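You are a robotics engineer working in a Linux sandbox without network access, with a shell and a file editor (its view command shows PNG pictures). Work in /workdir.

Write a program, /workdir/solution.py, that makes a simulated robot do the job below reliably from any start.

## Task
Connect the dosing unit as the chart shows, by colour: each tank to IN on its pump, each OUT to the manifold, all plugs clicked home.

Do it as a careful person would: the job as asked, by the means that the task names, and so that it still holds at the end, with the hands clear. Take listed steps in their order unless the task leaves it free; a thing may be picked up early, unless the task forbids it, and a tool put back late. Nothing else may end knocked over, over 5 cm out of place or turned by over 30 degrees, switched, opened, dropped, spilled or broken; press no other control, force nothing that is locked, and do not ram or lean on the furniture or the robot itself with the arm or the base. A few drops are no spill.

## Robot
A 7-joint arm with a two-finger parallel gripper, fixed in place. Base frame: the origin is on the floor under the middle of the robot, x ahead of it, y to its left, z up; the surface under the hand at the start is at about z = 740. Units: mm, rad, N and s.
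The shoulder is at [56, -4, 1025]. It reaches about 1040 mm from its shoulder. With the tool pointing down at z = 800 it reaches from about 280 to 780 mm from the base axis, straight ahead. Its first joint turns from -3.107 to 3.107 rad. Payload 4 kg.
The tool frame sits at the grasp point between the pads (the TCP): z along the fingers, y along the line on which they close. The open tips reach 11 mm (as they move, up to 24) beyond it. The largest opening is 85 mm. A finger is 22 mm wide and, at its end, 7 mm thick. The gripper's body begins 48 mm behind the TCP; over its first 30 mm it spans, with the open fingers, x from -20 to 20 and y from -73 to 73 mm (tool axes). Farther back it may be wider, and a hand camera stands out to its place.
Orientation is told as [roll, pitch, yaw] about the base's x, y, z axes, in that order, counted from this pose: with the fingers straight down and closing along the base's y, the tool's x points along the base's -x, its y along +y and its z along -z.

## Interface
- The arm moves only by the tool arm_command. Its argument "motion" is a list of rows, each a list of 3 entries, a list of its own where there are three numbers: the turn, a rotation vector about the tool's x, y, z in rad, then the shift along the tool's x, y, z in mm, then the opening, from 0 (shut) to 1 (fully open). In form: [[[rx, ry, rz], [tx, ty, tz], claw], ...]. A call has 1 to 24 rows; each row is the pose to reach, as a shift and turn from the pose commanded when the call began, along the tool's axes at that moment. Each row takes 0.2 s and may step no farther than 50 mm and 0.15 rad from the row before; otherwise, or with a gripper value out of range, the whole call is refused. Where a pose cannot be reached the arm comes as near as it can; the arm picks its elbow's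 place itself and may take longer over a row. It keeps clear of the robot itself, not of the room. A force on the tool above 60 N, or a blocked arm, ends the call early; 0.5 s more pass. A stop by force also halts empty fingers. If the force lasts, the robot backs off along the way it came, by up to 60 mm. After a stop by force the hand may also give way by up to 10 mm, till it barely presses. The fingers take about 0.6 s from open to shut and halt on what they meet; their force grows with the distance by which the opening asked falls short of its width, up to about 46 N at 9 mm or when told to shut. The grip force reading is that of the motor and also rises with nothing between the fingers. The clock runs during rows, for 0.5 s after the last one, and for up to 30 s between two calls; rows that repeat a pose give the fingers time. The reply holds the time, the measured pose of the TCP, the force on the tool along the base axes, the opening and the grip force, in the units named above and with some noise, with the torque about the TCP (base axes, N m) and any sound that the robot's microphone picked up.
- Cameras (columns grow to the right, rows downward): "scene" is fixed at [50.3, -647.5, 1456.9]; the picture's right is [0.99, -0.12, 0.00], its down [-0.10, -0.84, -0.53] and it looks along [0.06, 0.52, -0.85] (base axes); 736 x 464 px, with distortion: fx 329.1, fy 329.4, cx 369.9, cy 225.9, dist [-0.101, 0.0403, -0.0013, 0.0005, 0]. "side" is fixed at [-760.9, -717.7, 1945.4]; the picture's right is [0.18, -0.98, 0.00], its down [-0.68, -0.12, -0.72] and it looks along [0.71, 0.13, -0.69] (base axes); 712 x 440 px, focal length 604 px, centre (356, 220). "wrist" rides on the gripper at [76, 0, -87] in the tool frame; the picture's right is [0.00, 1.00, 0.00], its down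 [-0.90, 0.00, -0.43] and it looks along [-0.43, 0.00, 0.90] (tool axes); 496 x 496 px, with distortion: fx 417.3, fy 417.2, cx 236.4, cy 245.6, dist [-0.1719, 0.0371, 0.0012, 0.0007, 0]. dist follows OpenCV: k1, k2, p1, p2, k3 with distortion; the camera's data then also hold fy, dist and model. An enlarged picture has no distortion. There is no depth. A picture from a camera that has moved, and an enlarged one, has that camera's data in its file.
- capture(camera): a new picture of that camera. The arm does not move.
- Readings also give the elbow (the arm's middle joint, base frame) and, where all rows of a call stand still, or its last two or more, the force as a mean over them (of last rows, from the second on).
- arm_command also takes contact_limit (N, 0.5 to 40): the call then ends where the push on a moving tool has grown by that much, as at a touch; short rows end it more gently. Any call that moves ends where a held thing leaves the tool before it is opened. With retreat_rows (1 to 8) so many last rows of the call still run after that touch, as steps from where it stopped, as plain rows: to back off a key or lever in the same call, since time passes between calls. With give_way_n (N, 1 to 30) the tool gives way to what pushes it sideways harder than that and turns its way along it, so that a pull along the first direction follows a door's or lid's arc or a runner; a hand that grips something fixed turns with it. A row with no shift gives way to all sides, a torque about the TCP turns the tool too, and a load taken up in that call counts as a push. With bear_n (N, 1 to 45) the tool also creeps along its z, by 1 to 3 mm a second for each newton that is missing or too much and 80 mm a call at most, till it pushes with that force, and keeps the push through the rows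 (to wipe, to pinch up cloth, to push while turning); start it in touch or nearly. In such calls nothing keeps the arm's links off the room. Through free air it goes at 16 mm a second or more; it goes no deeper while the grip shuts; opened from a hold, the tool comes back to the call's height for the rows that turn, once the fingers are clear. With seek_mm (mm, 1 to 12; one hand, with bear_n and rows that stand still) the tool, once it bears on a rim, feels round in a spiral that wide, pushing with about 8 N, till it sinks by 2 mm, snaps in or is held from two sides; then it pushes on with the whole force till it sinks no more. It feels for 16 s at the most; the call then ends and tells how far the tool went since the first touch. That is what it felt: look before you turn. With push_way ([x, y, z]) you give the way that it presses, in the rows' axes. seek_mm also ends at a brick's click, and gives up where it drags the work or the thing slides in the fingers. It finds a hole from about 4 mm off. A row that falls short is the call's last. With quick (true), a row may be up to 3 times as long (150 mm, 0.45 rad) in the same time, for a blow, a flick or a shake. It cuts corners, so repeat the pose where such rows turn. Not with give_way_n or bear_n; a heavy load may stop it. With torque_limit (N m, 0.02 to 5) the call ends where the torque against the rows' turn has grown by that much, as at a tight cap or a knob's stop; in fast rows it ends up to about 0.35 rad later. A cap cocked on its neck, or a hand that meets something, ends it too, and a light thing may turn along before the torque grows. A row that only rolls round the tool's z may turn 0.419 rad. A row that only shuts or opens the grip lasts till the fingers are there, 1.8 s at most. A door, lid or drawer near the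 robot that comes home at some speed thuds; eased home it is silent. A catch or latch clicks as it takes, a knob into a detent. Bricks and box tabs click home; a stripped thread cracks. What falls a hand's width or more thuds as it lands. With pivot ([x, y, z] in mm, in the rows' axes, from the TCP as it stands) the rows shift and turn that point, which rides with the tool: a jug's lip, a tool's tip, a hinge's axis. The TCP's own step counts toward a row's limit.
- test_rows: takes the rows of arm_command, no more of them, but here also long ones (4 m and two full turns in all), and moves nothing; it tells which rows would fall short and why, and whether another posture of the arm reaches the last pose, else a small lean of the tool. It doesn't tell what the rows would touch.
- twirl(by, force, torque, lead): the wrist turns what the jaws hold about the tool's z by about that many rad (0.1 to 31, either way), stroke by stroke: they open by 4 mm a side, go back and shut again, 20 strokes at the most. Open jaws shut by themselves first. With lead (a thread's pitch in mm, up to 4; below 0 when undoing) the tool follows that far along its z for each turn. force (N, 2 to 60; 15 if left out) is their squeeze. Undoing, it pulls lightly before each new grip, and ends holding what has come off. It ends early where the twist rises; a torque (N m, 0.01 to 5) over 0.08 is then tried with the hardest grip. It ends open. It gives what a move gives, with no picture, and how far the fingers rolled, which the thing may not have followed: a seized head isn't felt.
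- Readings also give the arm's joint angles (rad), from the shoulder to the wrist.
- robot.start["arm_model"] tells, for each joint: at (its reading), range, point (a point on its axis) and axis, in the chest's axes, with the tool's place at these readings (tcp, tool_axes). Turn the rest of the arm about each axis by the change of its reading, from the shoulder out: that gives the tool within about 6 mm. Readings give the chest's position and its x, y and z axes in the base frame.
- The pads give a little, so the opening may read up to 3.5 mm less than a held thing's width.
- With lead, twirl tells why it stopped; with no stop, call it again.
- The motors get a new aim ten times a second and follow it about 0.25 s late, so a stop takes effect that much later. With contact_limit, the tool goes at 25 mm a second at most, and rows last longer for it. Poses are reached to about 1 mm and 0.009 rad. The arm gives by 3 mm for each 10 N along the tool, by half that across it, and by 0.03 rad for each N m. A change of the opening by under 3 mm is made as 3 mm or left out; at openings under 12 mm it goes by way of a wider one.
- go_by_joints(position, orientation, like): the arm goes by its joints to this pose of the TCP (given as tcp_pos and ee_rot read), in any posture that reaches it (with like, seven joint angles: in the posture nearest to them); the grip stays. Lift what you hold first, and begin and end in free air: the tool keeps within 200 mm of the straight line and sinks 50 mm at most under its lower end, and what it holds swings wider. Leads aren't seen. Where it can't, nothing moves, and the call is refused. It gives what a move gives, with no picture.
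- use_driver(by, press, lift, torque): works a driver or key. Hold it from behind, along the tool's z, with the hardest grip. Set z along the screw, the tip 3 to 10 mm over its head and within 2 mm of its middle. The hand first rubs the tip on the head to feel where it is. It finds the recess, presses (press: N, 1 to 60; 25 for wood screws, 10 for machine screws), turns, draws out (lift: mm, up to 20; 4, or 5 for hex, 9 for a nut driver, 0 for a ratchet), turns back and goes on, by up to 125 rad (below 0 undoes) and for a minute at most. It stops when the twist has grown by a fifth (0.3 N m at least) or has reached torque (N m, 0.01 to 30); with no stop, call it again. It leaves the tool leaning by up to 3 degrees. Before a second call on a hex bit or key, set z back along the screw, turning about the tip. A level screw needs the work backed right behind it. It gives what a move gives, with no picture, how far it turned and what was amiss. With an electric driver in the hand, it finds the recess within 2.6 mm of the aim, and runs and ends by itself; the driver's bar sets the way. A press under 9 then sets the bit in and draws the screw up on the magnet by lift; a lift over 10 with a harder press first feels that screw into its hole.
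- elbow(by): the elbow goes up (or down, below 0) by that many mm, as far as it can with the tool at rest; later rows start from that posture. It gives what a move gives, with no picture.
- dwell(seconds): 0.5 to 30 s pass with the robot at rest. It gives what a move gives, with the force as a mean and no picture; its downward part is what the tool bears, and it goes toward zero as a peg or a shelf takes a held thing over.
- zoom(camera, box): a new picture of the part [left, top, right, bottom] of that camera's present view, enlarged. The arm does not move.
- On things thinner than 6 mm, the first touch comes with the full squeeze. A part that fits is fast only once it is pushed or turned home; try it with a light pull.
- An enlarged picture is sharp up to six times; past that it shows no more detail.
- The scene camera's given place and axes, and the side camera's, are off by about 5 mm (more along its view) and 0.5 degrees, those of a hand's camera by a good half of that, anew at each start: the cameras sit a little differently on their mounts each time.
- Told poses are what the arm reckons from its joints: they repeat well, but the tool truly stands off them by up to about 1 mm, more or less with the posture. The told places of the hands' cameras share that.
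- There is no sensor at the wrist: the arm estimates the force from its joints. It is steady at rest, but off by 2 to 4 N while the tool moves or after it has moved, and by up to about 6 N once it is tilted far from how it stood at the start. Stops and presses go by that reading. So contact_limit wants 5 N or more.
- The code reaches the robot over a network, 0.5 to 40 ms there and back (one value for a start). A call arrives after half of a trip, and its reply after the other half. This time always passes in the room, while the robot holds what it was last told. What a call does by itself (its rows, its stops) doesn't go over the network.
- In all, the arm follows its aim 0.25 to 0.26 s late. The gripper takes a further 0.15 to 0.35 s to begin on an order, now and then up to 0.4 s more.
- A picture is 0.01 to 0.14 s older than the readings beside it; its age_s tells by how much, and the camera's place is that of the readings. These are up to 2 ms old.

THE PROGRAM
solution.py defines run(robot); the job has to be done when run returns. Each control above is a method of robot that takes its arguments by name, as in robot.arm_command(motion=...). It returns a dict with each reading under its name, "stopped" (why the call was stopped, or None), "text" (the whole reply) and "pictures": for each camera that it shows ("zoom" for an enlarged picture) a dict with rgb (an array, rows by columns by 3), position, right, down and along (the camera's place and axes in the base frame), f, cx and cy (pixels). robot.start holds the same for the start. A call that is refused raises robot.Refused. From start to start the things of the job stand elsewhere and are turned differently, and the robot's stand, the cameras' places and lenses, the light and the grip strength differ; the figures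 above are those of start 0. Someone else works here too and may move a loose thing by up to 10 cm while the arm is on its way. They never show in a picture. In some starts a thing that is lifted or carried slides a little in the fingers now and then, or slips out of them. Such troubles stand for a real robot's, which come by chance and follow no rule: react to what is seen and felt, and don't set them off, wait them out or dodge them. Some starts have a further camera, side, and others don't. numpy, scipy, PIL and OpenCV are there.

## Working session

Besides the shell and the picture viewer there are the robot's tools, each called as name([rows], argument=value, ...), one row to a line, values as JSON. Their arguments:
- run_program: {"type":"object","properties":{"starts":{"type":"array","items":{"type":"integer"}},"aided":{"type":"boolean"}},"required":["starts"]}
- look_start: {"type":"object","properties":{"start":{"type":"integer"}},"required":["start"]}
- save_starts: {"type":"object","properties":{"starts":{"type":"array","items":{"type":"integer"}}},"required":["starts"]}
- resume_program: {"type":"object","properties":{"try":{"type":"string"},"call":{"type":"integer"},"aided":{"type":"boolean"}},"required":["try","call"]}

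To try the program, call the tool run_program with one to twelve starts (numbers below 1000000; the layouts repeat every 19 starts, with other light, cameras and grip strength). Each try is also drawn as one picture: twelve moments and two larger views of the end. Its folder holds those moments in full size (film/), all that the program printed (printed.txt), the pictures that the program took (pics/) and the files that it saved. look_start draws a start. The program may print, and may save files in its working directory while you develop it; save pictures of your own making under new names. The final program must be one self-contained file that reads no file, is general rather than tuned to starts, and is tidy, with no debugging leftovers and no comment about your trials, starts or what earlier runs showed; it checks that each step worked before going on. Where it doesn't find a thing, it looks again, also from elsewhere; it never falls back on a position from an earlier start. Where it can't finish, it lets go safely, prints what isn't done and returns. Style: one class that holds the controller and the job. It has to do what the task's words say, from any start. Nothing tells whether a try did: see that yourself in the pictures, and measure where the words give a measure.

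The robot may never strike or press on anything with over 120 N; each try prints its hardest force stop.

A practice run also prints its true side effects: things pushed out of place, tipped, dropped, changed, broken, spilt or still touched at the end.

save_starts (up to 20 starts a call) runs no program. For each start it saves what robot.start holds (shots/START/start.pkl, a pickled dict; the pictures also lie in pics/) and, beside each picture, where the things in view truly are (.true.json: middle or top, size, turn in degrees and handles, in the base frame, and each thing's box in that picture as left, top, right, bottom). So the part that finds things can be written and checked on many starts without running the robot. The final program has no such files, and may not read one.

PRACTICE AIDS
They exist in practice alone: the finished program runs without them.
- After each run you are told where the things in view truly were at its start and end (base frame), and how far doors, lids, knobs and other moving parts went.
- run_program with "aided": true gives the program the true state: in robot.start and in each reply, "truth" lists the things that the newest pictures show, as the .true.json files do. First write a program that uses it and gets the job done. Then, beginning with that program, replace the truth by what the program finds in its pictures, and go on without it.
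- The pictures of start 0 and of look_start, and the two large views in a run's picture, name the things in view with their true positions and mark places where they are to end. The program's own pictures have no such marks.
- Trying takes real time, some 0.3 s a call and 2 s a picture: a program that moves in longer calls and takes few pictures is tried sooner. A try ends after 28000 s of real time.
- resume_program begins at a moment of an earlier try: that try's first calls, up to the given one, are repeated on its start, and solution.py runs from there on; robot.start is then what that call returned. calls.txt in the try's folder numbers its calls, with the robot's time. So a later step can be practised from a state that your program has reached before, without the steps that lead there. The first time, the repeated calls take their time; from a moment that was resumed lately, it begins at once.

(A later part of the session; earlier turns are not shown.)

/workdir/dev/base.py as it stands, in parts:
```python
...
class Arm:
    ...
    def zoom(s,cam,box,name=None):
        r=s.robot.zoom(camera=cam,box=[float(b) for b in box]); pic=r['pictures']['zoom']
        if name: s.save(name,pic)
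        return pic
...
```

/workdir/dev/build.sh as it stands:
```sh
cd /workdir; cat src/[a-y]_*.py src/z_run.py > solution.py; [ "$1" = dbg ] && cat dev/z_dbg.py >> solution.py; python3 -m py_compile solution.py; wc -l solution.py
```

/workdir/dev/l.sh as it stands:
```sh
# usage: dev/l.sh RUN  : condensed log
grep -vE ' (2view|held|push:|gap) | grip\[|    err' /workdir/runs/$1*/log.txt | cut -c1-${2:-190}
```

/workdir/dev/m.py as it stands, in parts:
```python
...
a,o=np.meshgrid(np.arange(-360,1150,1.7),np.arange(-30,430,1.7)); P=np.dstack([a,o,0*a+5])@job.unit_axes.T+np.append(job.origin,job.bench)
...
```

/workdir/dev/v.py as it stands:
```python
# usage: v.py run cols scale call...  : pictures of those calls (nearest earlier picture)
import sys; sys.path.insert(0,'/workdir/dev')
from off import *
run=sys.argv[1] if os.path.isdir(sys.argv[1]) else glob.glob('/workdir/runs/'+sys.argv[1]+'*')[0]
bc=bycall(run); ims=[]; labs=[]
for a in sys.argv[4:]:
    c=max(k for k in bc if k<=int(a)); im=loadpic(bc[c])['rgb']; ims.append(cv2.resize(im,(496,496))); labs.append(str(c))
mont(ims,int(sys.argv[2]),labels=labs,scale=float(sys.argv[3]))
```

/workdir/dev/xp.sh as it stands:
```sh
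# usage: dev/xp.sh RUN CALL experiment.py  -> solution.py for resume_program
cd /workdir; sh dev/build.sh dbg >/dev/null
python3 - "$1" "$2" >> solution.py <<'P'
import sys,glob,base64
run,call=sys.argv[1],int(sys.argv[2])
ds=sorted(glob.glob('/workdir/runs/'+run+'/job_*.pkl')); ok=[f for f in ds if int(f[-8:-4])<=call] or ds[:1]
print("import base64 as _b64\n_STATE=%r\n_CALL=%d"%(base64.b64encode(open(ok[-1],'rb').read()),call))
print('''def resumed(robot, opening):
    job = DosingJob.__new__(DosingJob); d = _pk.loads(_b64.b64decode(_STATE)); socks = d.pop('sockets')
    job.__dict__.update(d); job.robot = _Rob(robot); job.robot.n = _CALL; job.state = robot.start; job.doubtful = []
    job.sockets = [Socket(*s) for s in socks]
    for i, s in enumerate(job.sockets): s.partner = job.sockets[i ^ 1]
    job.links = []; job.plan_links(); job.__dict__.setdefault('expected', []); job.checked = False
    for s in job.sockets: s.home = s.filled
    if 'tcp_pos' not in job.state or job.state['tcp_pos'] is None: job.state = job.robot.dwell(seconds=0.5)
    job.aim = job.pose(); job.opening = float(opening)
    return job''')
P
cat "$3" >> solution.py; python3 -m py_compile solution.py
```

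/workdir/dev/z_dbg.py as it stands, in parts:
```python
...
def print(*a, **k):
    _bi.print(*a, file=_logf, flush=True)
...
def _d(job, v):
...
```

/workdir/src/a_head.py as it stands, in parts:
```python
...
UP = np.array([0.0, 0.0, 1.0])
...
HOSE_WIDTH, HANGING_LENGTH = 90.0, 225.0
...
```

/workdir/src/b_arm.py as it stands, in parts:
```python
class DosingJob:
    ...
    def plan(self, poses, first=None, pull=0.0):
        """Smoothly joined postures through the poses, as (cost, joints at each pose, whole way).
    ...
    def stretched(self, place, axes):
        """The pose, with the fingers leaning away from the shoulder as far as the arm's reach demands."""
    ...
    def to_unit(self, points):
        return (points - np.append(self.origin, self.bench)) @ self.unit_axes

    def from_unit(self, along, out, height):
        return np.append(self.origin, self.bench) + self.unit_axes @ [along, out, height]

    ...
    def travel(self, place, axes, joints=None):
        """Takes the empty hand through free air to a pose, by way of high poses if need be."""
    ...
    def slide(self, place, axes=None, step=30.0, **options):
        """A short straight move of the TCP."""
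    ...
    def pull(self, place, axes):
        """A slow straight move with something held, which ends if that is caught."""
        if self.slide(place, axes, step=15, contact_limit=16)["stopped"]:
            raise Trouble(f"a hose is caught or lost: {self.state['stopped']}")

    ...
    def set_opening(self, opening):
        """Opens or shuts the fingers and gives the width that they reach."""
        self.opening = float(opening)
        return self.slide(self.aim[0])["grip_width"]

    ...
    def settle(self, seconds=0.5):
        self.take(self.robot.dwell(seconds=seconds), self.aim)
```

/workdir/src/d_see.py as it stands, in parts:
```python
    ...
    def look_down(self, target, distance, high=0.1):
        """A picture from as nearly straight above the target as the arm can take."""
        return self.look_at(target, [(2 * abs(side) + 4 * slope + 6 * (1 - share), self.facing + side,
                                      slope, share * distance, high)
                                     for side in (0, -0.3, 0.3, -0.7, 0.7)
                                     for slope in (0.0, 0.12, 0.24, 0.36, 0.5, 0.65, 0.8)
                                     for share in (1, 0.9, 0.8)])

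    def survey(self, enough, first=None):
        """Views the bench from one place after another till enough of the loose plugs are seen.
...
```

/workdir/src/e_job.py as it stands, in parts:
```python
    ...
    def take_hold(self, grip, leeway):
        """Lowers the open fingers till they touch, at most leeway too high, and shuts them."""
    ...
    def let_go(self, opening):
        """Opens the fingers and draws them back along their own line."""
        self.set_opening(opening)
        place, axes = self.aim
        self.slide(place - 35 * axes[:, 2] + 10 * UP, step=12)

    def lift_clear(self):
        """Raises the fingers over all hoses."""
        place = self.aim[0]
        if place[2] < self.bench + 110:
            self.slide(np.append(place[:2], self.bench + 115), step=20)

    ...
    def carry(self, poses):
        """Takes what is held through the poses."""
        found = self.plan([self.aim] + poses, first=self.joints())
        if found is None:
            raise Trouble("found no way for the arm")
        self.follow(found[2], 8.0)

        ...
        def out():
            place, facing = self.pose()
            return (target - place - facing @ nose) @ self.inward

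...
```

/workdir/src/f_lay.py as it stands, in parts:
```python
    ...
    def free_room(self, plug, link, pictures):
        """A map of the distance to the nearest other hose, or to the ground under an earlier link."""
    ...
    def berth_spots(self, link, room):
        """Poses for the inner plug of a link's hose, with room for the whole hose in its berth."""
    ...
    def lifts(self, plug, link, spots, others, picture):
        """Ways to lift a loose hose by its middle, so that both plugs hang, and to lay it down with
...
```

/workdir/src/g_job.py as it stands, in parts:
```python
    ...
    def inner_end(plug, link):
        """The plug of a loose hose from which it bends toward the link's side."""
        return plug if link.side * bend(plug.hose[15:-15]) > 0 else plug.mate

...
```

View /workdir/dev/v2.png

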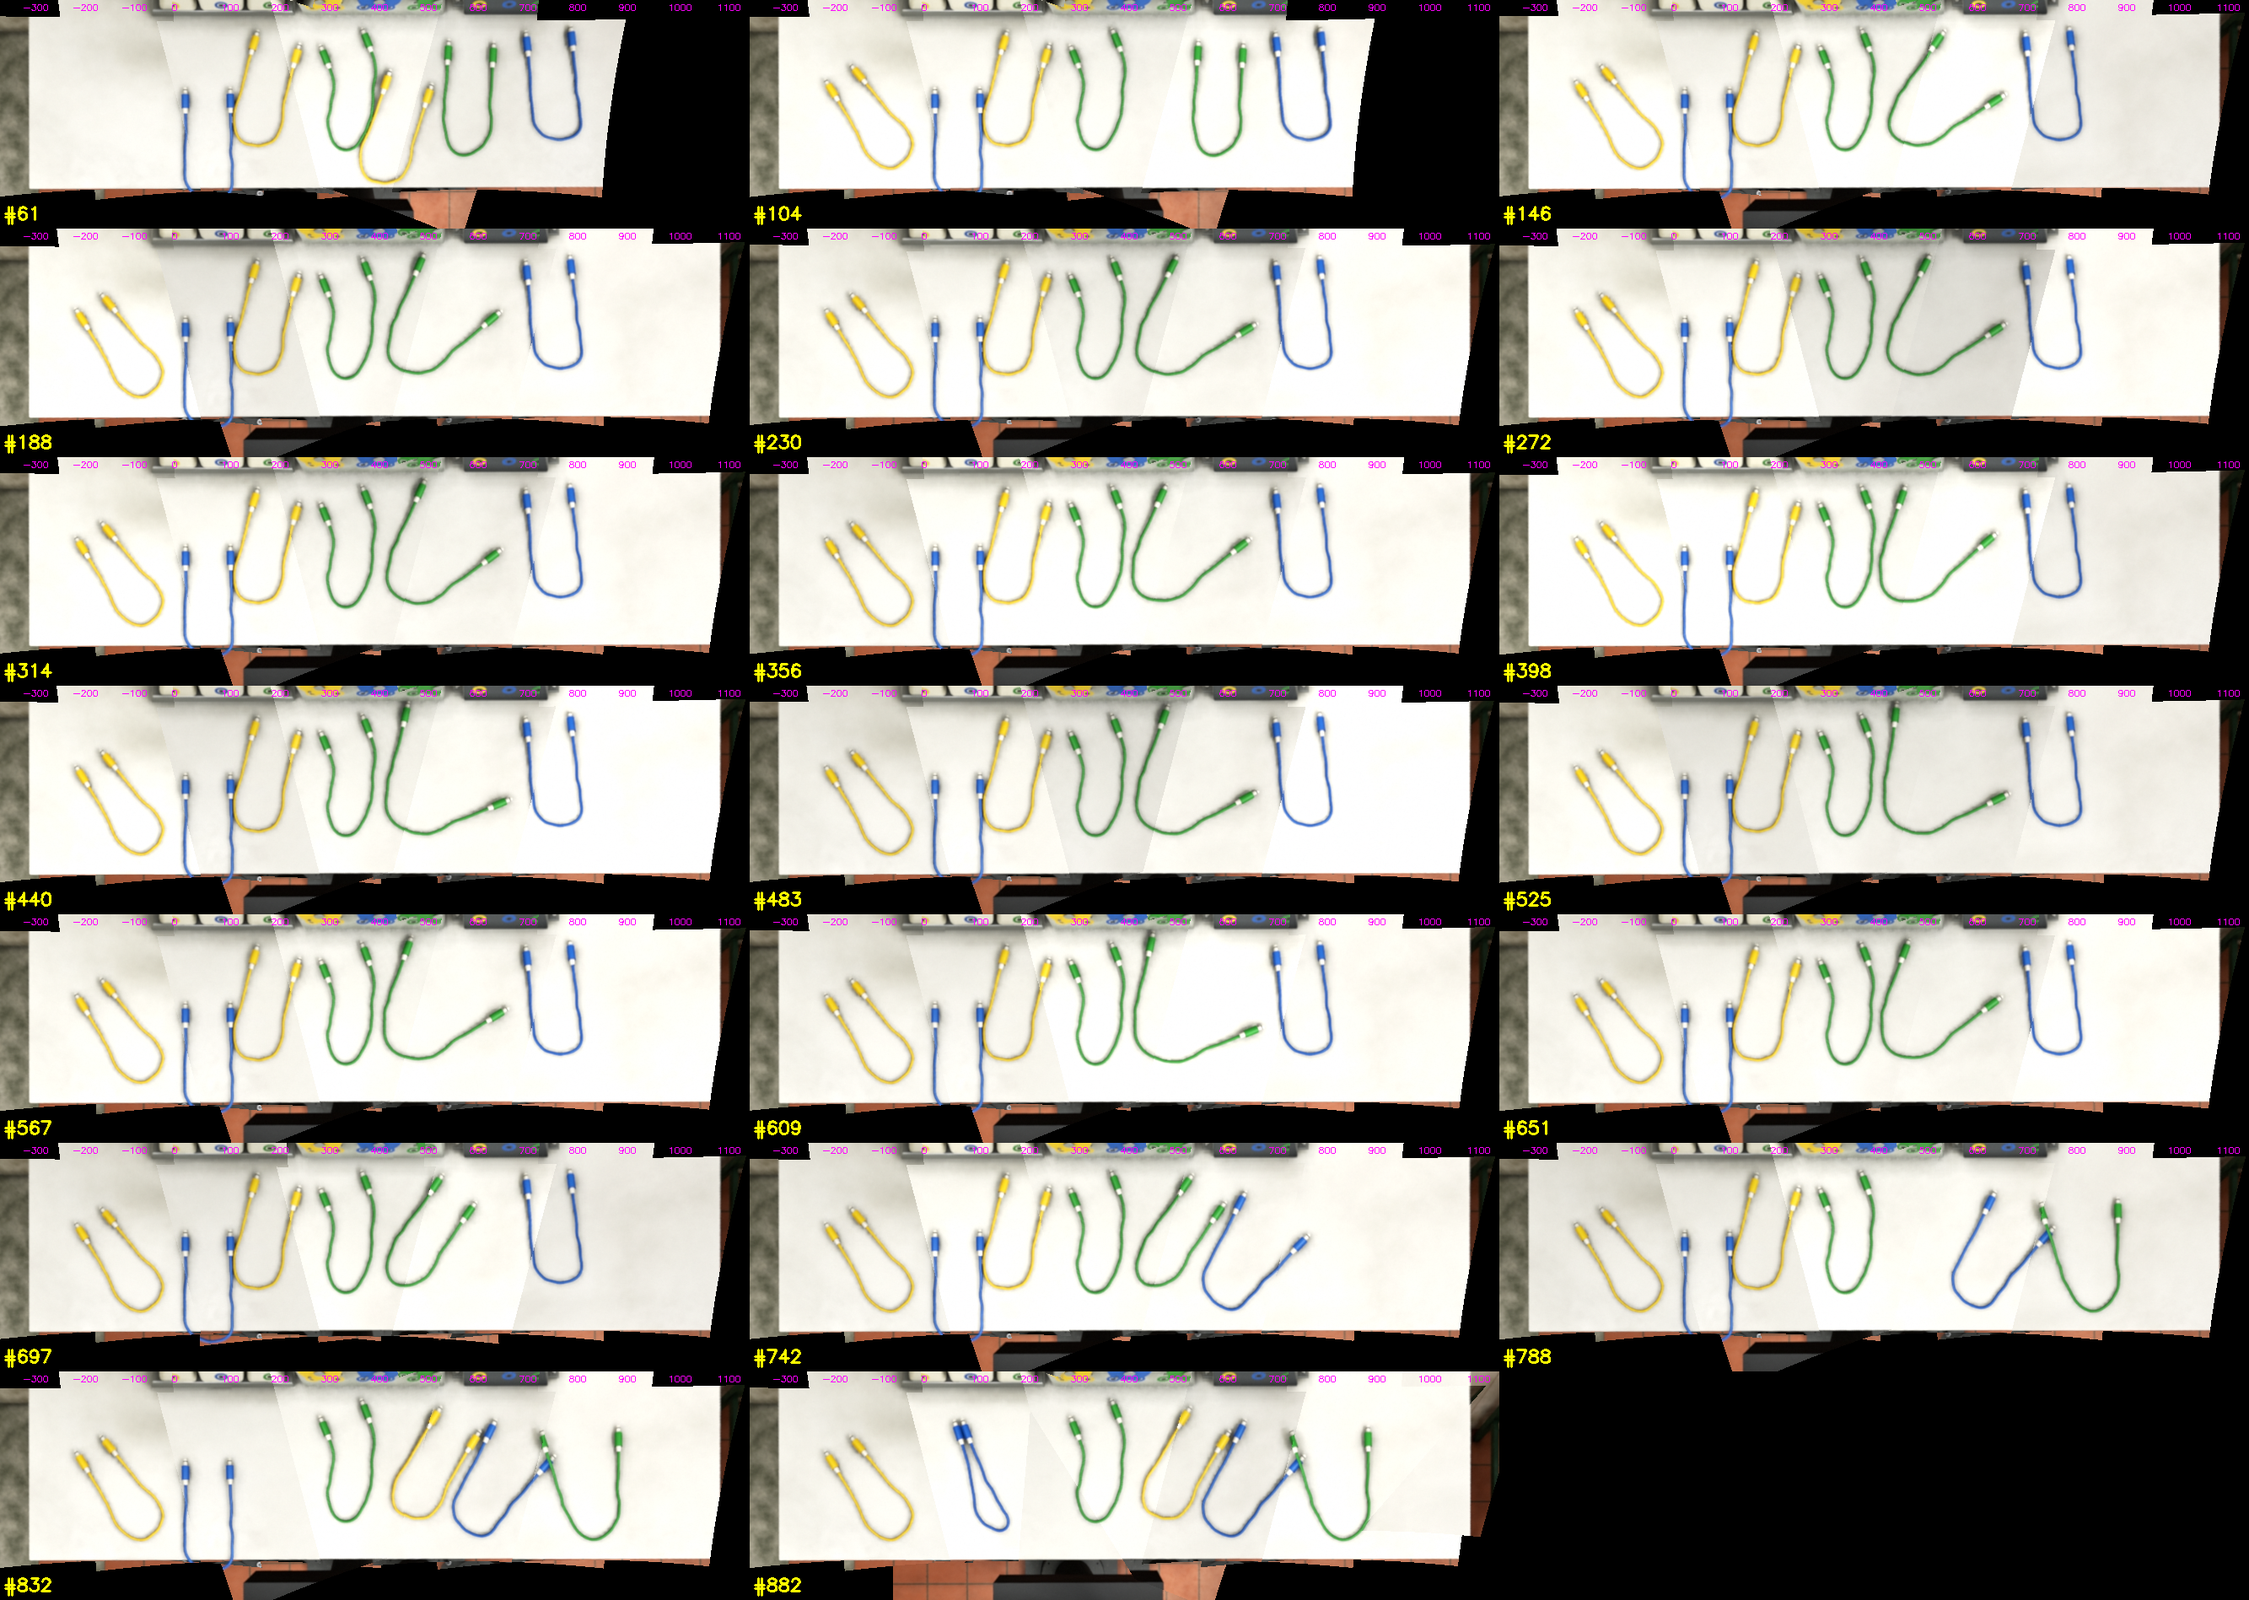

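```bash
cd /workdir
sed -n '/^#1230 /,/#1282 /p' runs/019_start72/log.txt | cut -c1-200 | head -14; sed -n '1240,1266p' runs/019_start72/calls.txt | tr '\n' ';'
cat > dev/x5.py <<'E'
WAYS = {'A': ((1.04, 1.25), (0.98, 0.98), (0.55, 0.84), (0.17, 0.5)),
        'B': ((1.25, 1.25), (1.25, 1.0), (0.72, 0.86), (0.3, 0.5), (0.12, 0.12))}
def film(job, centre):
    c = job.robot.capture(camera='scene')['pictures']['scene'] if not hasattr(job, '_sc') else job._sc
    job._sc = c
    p = centre - c['position']; z = p @ c['along']
    u, v = c['cx'] + c['f'] * (p @ c['right']) / z, c['cy'] + c['f'] * (p @ c['down']) / z
    h = c['f'] * 210 / z
    job.robot.zoom(camera='scene', box=[int(u - h), int(v - h), int(u + h), int(v + h)])
def lay(job, plug, link, plugs, pictures, name):
    plug = job.inner_end(plug, link)
    spots = job.berth_spots(link, job.free_room(plug, link, pictures))
    picture = job.look_down(plug.hose[len(plug.hose) // 2], 360)
    for _, point, grip, poses in sorted(job.lifts(plug, link, spots[:1], [], picture), key=lambda o: o[0]):
        drop, axes = poses[-1]; ax = spots[0].axis
        way = [job.stretched(drop + r * HANGING_LENGTH * ax + h * HANGING_LENGTH * UP, axes) for r, h in WAYS[name]]
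        poses = [(grip.place + 75 * UP, grip.axes), *poses[:2], *way, (drop + 15 * UP, axes)]
        found = job.plan(poses, pull=0.05)
        if found: break
    job.set_opening(grip.opening); job.travel(*poses[0], found[1][0]); job.slide(grip.place + 50 * UP, grip.axes)
    job.take_hold(grip, 8.0)
    for p in poses[1:3]: job.pull(*p)
    mid = drop + 130 * ax + 110 * UP
    for i, p in enumerate(poses[3:]):
        job.carry([p])
        if i == 0: job.settle(2.0)
        if name == 'A' or i != 4: film(job, mid)
    job.slide(drop, step=2, contact_limit=7); job.let_go(grip.opening); job.lift_clear(); film(job, mid)
def run(robot):
    job = resumed(robot, 85.0)
    link = [l for l in job.links if str(l.inner) == 'yellow OUT'][0]
    for name in 'ABAB':
        job.setbacks = []
        plugs, pictures = job.survey(lambda seen: True, job.from_unit(540, 100, 0))
        plug = min([p for p in plugs if p.colour == 2 and isinstance(p.mate, Plug)], key=lambda p: abs(job.to_unit(p.hose.mean(0))[0] - 540))
        _bi.print(name, 'before', _d(job, plug), _d(job, plug.mate))
        lay(job, plug, link, plugs, pictures, name)
E
sh dev/xp.sh 019_start74 104 dev/x5.py
```

```text
#1230 t2768 loose_end_spots y[192, 62, 8]/-19°>S s0.81 yellow tank
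    spots y[107, 160, 8]/29° s-1.10 y[77, 140, 8]/45° s-1.20
    #1238 grip[179, 98, 25] w6 lean0 dz -1.5 width 4.3
Trying again: a move fell short: None.
#1242 t2802 put_down 
   #1248 go_by_joints heard=None stopped=the arm was blocked; the commanded pose is now the measured one F=[3.8, -6.5, -11.6]
   #1250 go_by_joints heard=None stopped=the arm was blocked; the commanded pose is now the measured one F=[16.1, -8.6, -12.0]
   #1252 go_by_joints heard=None stopped=the arm was blocked; the commanded pose is now the measured one F=[10.7, -6.2, -11.3]
   #1254 go_by_joints heard=None stopped=the arm was blocked; the commanded pose is now the measured one F=[10.9, -6.2, -8.4]
   #1256 go_by_joints heard=None stopped=the arm was blocked; the commanded pose is now the measured one F=[6.9, -4.9, -9.2]
   #1258 go_by_joints heard=None stopped=the arm was blocked; the commanded pose is now the measured one F=[5.7, -4.3, -10.5]
   #1260 go_by_joints heard=None stopped=the arm was blocked; the commanded pose is now the measured one F=[10.1, -9.8, -10.1]
   #1261 arm_command heard=None stopped=stopped in row 1: the force on the tool passed its limit at 206 N (the F=[-3.2, 3.6, -7.8]
    #1267 survey 2p: y237/25S
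1240 2800.7 s arm_command;1241 2802.4 s go_by_joints;1242 2803.2 s arm_command;1243 2805.5 s arm_command;1244 2807.7 s arm_command;1245 2809.1 s arm_command;1246 2811.9 s arm_command;1247 2812.9 s arm_command;1248 2815.5 s go_by_joints;1249 2816.2 s arm_command;1250 2817.6 s go_by_joints;1251 2818.4 s arm_command;1252 2819.8 s go_by_joints;1253 2820.6 s arm_command;1254 2822.0 s go_by_joints;1255 2822.8 s arm_command;1256 2824.4 s go_by_joints;1257 2825.1 s arm_command;1258 2826.6 s go_by_joints;1259 2827.3 s arm_command;1260 2828.7 s go_by_joints;1261 2829.3 s arm_command;1262 2832.1 s go_by_joints;1263 2832.9 s arm_command;1264 2832.9 s capture;1265 2835.3 s go_by_joints;1266 2836.0 s arm_command;
```

resume_program(try="019_start74", call=104, aided=true)

```text
start 74: the program ran to its end; ended at 470 s after 130 calls; force stops 0; side effects: none; picture: runs/020_start74/film.png
truly, at the start (base frame, mm): blue hose middle [267.0, 284.0, 744.0]; blue hose plug middle [388.0, 330.0, 748.0], turned -90.0 degrees; blue hose plug middle [389.0, 240.0, 748.0], turned -89.0 degrees; yellow hose middle [374.0, 180.0, 744.0]; yellow hose plug middle [504.0, 192.0, 748.0], turned -107.0 degrees; yellow hose plug middle [479.0, 106.0, 748.0], turned -107.0 degrees; green hose middle [374.0, -5.0, 744.0]; green hose plug middle [476.0, 49.0, 748.0], turned -68.0 degrees; green hose plug middle [509.0, -34.0, 748.0], turned -68.0 degrees; yellow hose middle [296.0, -78.0, 744.0]; yellow hose plug middle [425.0, -74.0, 748.0], turned -108.0 degrees; yellow hose plug middle [397.0, -159.0, 748.0], turned -108.0 degrees; green hose middle [359.0, -237.0, 744.0]; green hose plug middle [483.0, -199.0, 748.0], turned -93.0 degrees; green hose plug middle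 [478.0, -289.0, 748.0], turned -93.0 degrees; blue hose middle [384.0, -416.0, 744.0]
truly, at the end (base frame, mm): blue hose middle [267.0, 284.0, 744.0]; blue hose plug middle [388.0, 330.0, 748.0], turned -90.0 degrees; blue hose plug middle [389.0, 240.0, 748.0], turned -89.0 degrees; yellow hose middle [374.0, 180.0, 744.0]; yellow hose plug middle [504.0, 192.0, 748.0], turned -107.0 degrees; yellow hose plug middle [479.0, 106.0, 748.0], turned -107.0 degrees; green hose middle [374.0, -5.0, 744.0]; green hose plug middle [476.0, 49.0, 748.0], turned -68.0 degrees; green hose plug middle [509.0, -34.0, 748.0], turned -69.0 degrees; yellow hose middle [325.0, 443.0, 744.0]; yellow hose plug middle [409.0, 540.0, 748.0], turned -58.0 degrees; yellow hose plug middle [441.0, 486.0, 748.0], turned -51.0 degrees; green hose middle [366.0, -149.0, 744.0]; green hose plug middle [507.0, -174.0, 748.0], turned -124.0 degrees; green hose plug middle [403.0, -285.0, 748.0], turned -140.0 degrees; blue hose middle [384.0, -416.0, 744.0]
A before g[543, 79, 8]/-2°>632 s0.70 g[632, 84, 8]/-2°>542 s0.71
B before g[623, 151, 8]/-48°>536 s0.63 g[536, 67, 8]/-43°>623 s0.63
A before g[624, 155, 8]/-48°>533 s0.64 g[533, 65, 8]/-36°>624 s0.65
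B before g[514, 54, 8]/-33°>624 s0.70 g[625, 154, 8]/-49°>514 s0.64
```

```bash
cd /workdir && python3 - <<'E'
import glob,cv2,numpy as np
fs=sorted(glob.glob('runs/020_start74/pics/*zoom.png'),key=lambda f:int(f.split('/')[-1].split('_')[0]))
fs=fs[-24:]
ims=[cv2.resize(cv2.imread(f),(320,320),interpolation=cv2.INTER_AREA) for f in fs]
cv2.imwrite('dev/v.png',np.vstack([np.hstack(ims[i:i+6]) for i in range(0,24,6)]))
E
```

```text
(no output)
```

View /workdir/dev/v.png

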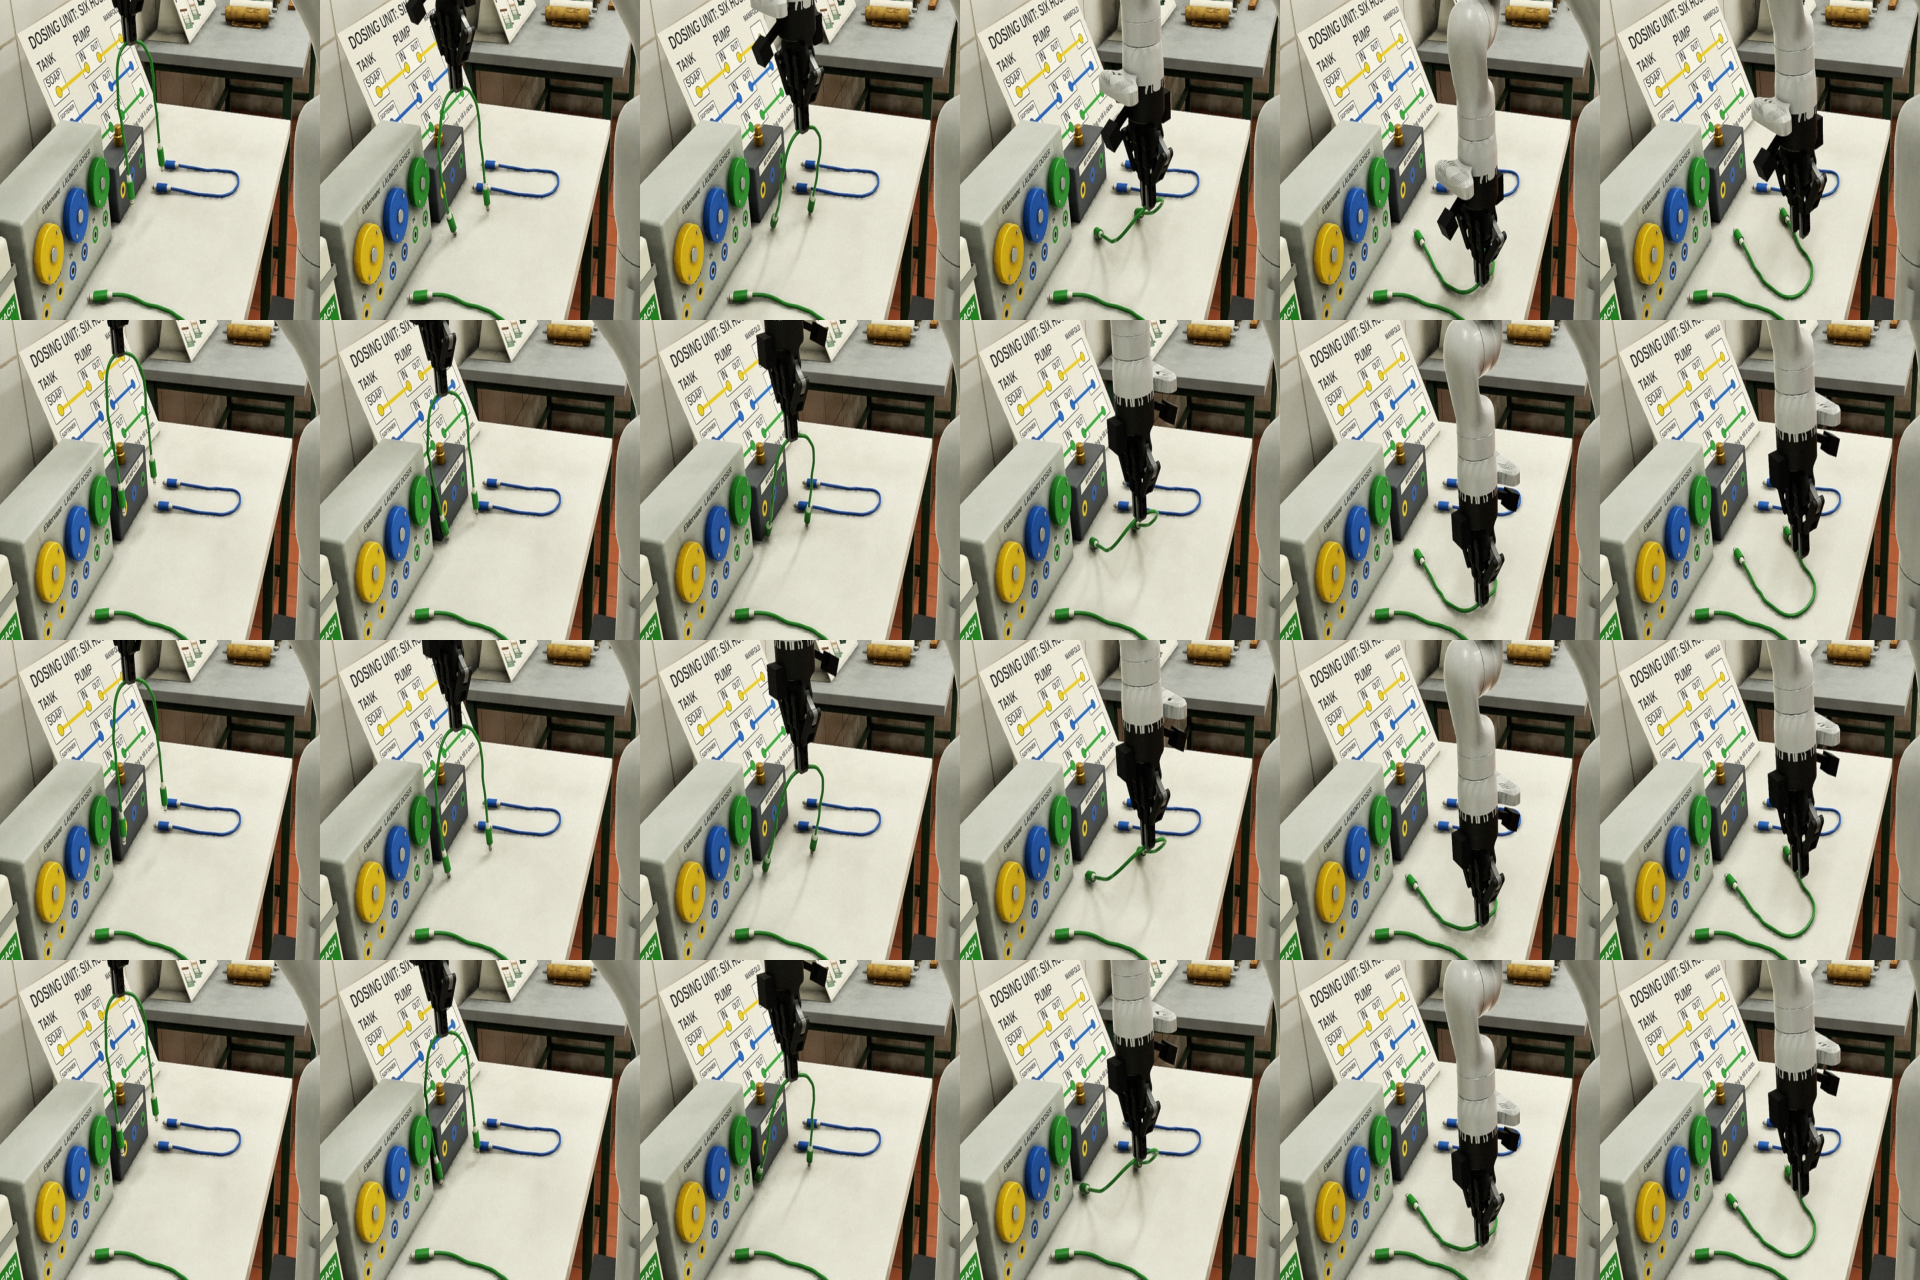

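```bash
cd /workdir && python3 dev/m.py 019_start72 3 0 1000 && python3 -c "
import cv2; a=cv2.imread('dev/v.png'); print(a.shape); cv2.imwrite('dev/v.png',cv2.resize(a[:1630],None,fx=0.72,fy=0.72,interpolation=cv2.INTER_AREA))"; sh dev/l.sh 019_start72 100 | grep -E '^    to ' | head -10 | tr '\n' ' '
```

```text
(2439, 2667, 3)
    to y[-98, 105, 8]/35° s-0.01     to g[812, 105, 8]/-35° s-0.01     to y[512, 80, 8]/-35° s-0.01     to b[702, 105, 8]/-35° s-3.90     to g[812, 85, 8]/-35° s-4.19     to b[662, 75, 8]/-35° s-4.51     to b[652, 95, 8]/-35° s-3.44     to b[52, 105, 8]/35° s-0.01     to b[52, 105, 8]/35° s-0.01     to y[-108, 105, 8]/4° s-1.28 
```

View /workdir/dev/v.png

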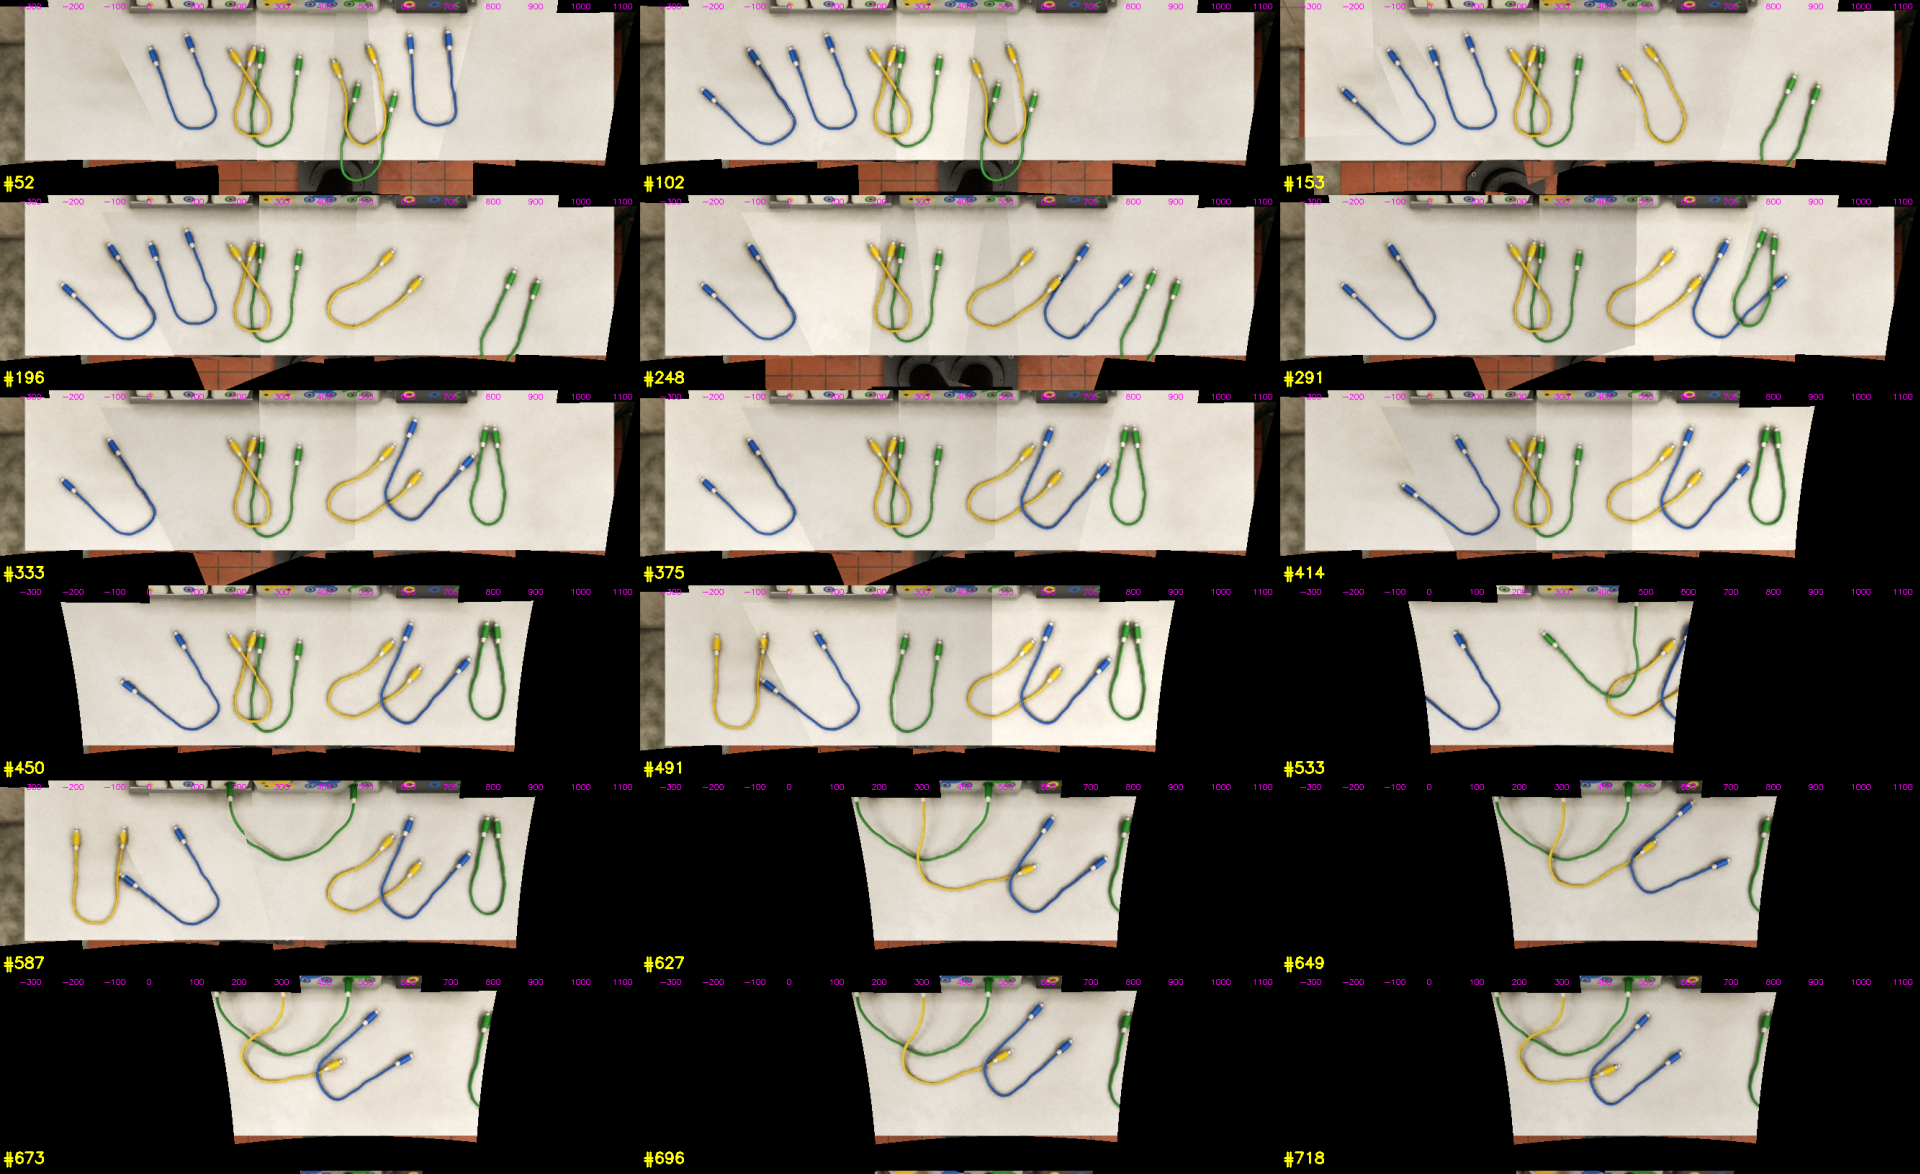

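```bash
cd /workdir && sed -n '/^#1170 /,/^#1242 /p' runs/019_start72/log.txt | cut -c1-150; python3 dev/v.py 019_start72 3 1 1207 1229 1264 1267 $(grep -E 'capture' runs/019_start72/calls.txt | awk '$1>1267{print $1}' | head -2)
```

```text
#1170 t2676 connect y[-70, 108, 8]/-9°>-179 s0.98 yellow IN
    #1173 2view y[-69, 109, 8]/-9°>-179 s0.80 moved [0.4 0.7 0.5] pitch -2
    #1178 grip[-72, 123, 27] w16 lean32 dz -2.4 width 15.8
    #1187 held d(along,top,side)=2.6 1.4 0.5 pitch 6.3 yaw 0.0 w=15.8
    #1194 push: 7.4 F1 | 2.9 F3 | 0.7 F12 | -3.0 F13 snap | -3.0 F-0
    #1198 gap yellow IN -0.4
    #1204 survey 1p: y116/104S
    cannot take: crowd 162 crossed 0 route True
#1208 t2732 loose_end_spots y[119, 103, 8]/43°>S s0.70 yellow tank
    spots y[107, 160, 8]/29° s-0.74 y[77, 140, 8]/45° s-0.78
    #1214 grip[185, 177, 25] w6 lean0 dz -1.5 width 5.0
   #1224 go_by_joints heard=thud stopped=None F=[-0.8, -1.0, -0.5]
    #1226 survey 1p: y191/60S
    cannot take: crowd 216 crossed 45 route True
#1230 t2768 loose_end_spots y[192, 62, 8]/-19°>S s0.81 yellow tank
    spots y[107, 160, 8]/29° s-1.10 y[77, 140, 8]/45° s-1.20
    #1238 grip[179, 98, 25] w6 lean0 dz -1.5 width 4.3
Trying again: a move fell short: None.
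#1242 t2802 put_down 
```

View /workdir/dev/v.png

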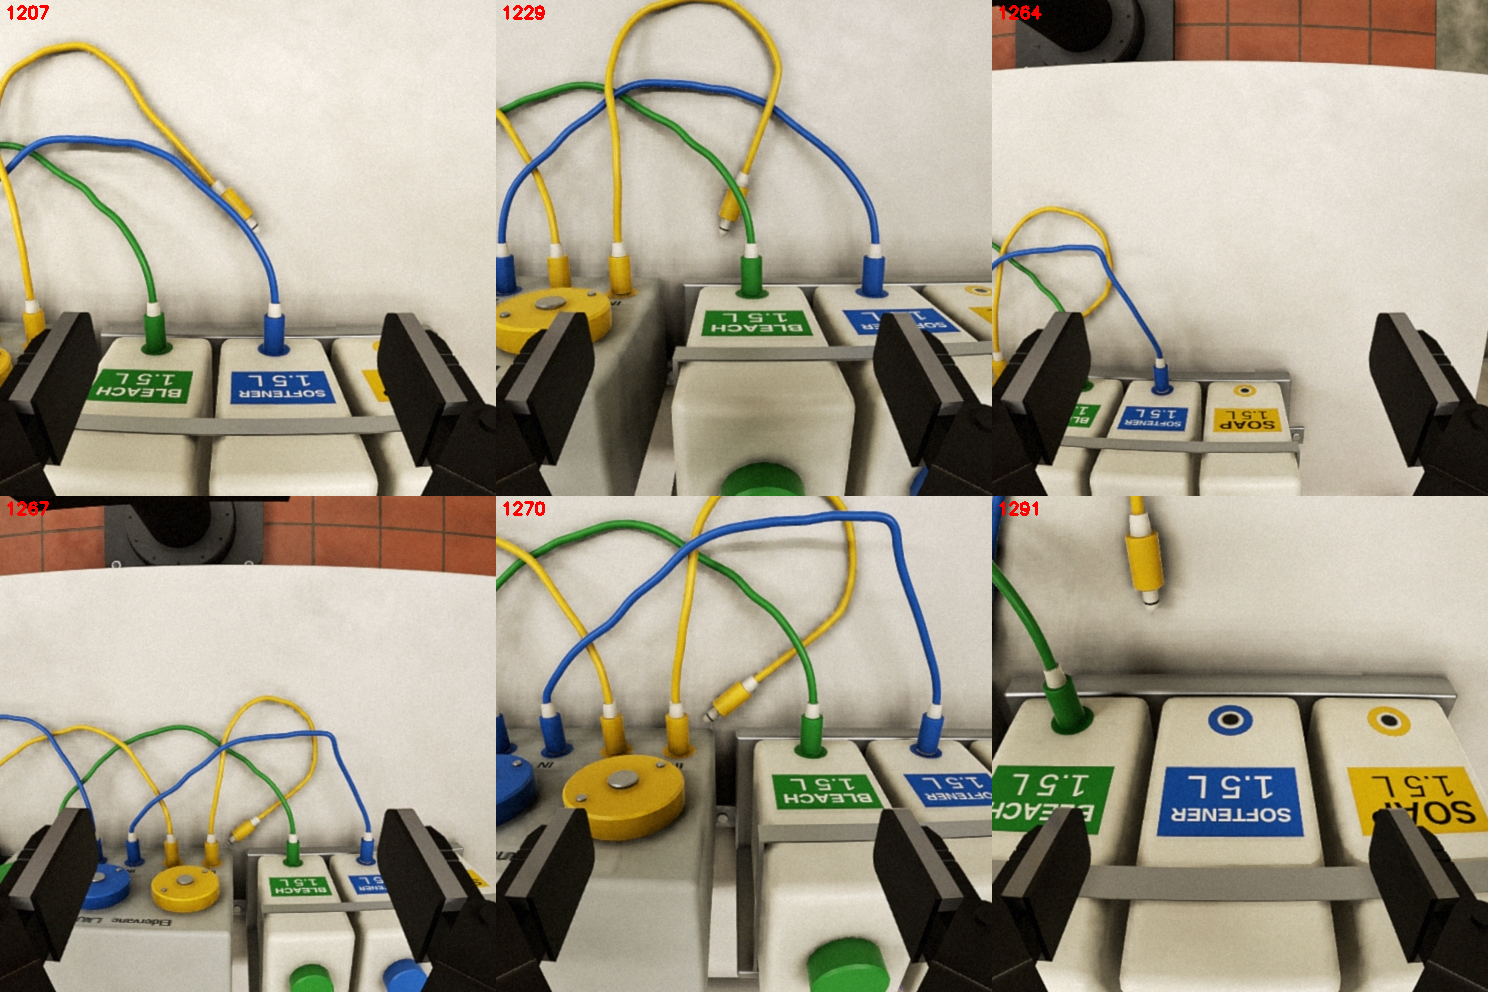

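```bash
cd /workdir
cat > dev/land.py <<'E'
# landing errors of berth moves, in the spot's frame (ahead, outward)
import sys,glob,re,numpy as np
for pre in sys.argv[1:]:
  for run in sorted(glob.glob('/workdir/runs/'+pre+'*')):
    L=open(run+'/log.txt').read().split('\n'); prev=None; tgt=None; out=[]
    for l in L:
        m=re.search(r'survey \d+p: (.*)',l)
        if m:
            cur=[(c,int(a),int(b)) for c,a,b in re.findall(r'([ybg])(-?\d+)/(-?\d+)(?![\d?])',m[1])]
            if tgt and prev:
                c,s,o,y=tgt; new=[np.array(p[1:]) for p in cur if p[0]==c and all(q[0]!=c or np.hypot(p[1]-q[1],p[2]-q[2])>4 for q in prev)]
                side=-np.sign(y); ax=np.array([-np.sin(np.radians(y)),-np.cos(np.radians(y))]); la=np.array([-ax[1],ax[0]])*side
                e=sorted([((p-[s,o])@la,(p-[s,o])@ax) for p in new if np.linalg.norm(p-[s,o])<260])
                out.append('%s%d:'%(c,s)+' '.join('%d,%d'%(b,a) for a,b in e)+'|')
            prev=cur; tgt=None
        m=re.search(r' to (\w)\[(-?\d+), (-?\d+), 8\]/(-?\d+)',l)
        if m: tgt=(m[1],int(m[2]),int(m[3]),int(m[4]))
        if 'Trying' in l: tgt=None
    print(run[-2:],*out[:9])
E
python3 dev/land.py 016 015
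```

```text
64 y-98:0,91 -39,173| b52:-1,0 -18,116| g202:-14,-60 0,29| g802:-4,66 -25,152| b662:-7,-19 -8,103| g852:0,0 -14,60| g822:4,21 -12,112| b662:| b632:|
65 y-158:| y532:-3,75 -12,92| y522:-51,-94 -24,-86| y512:| g752:-2,-10 -13,101| b652:-14,-20 -5,83| g812:-2,-4 -18,135| b652:-10,-41 -14,3| y-138:|
66 y-107:-7,-5 -9,96| g203:32,0 37,54| b53:-16,85 -7,112| g873:0,27 -13,122| y533:-3,13 -19,147| g873:| g763:1,0 -32,217| b663:-11,-21 -6,82| y523:0,29 -12,104|
67 g822:3,40 -20,136| y-98:4,86 -34,173| b52:-18,87 -6,119| y512:0,15 -11,109| g202:-9,-54 7,32| y-98:-7,18 -12,122|
68 y-107:-6,16 -9,108| g203:-5,-37 3,36| g873:2,6 -24,152| y513:-52,101 -56,122| g873:1,-11 -17,138| g873:-1,45 -19,149| y513:-1,3 -4,91| b673:-9,-17 -7,94|
69 y-97:0,51 -26,158| g213:-12,-31 4,78| b723:-11,-21 -5,87| g873:-1,-11 -13,120| y513:0,21 -10,113|
70 y-127:-9,-42 -3,34| g203:-9,-42 -2,17| b723:-16,76 -8,115| g873:3,70 -12,141| y513:-14,100 -8,119| b663:-1,21 -16,138| g853:3,0 -25,153| y513:2,37 -1,98|
71 y-138:-21,113 -14,135| g202:6,27 -15,157| b722:-10,-21 -6,89| g862:| y512:-1,34 -8,88| y-138:-5,43 -7,111| y-138:-11,-54 2,69| g802:4,0 -10,186| b662:-10,-24 -6,92|
58 y-144:-4,10 -1,87| b690:-6,-15 -10,109| g192:0,62 -2,82| g868:1,42 -31,161| y522:-10,50 -11,76| y522:0,17 -9,100| g192:-5,-35 -6,16| b24:2,-24 -20,29|
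59 y-143:-2,56 -15,140| g859:-100,-132 -14,-52| b25:-2,0 -7,39| g859:2,38 -30,164| b691:-8,-23 -7,102| y523:0,-1 10,63| b25:-4,-8 -17,131| g271:|
60 y-144:-5,-20 -16,89| g878:0,60 -24,151| y522:0,-13 -8,69| b24:0,0 -9,80| g192:-6,-32 5,-1|
61 y-143:-4,6 -22,154| b25:-3,3 -54,119| g879:| y523:-11,53 -11,76| g203:-22,-77 4,40| y523:0,-1 -8,17| b25:-18,126| y-153:| y523:-2,-9 0,13|
62 g869:| y-153:| y523:| b25:-3,-6 -23,141| b691:-13,-31 -6,99| g193:-18,-70 1,39| y523:0,16 -9,105| g859:2,-1 12,155|
63 y-144:-5,11 -18,139| g192:| g858:2,19 -15,130| y522:0,14 -10,103| g192:-53,-112 8,51| g192:1,1| b24:0,-5 -25,142| y-144:| b24:-3,-8 -19,138|
```

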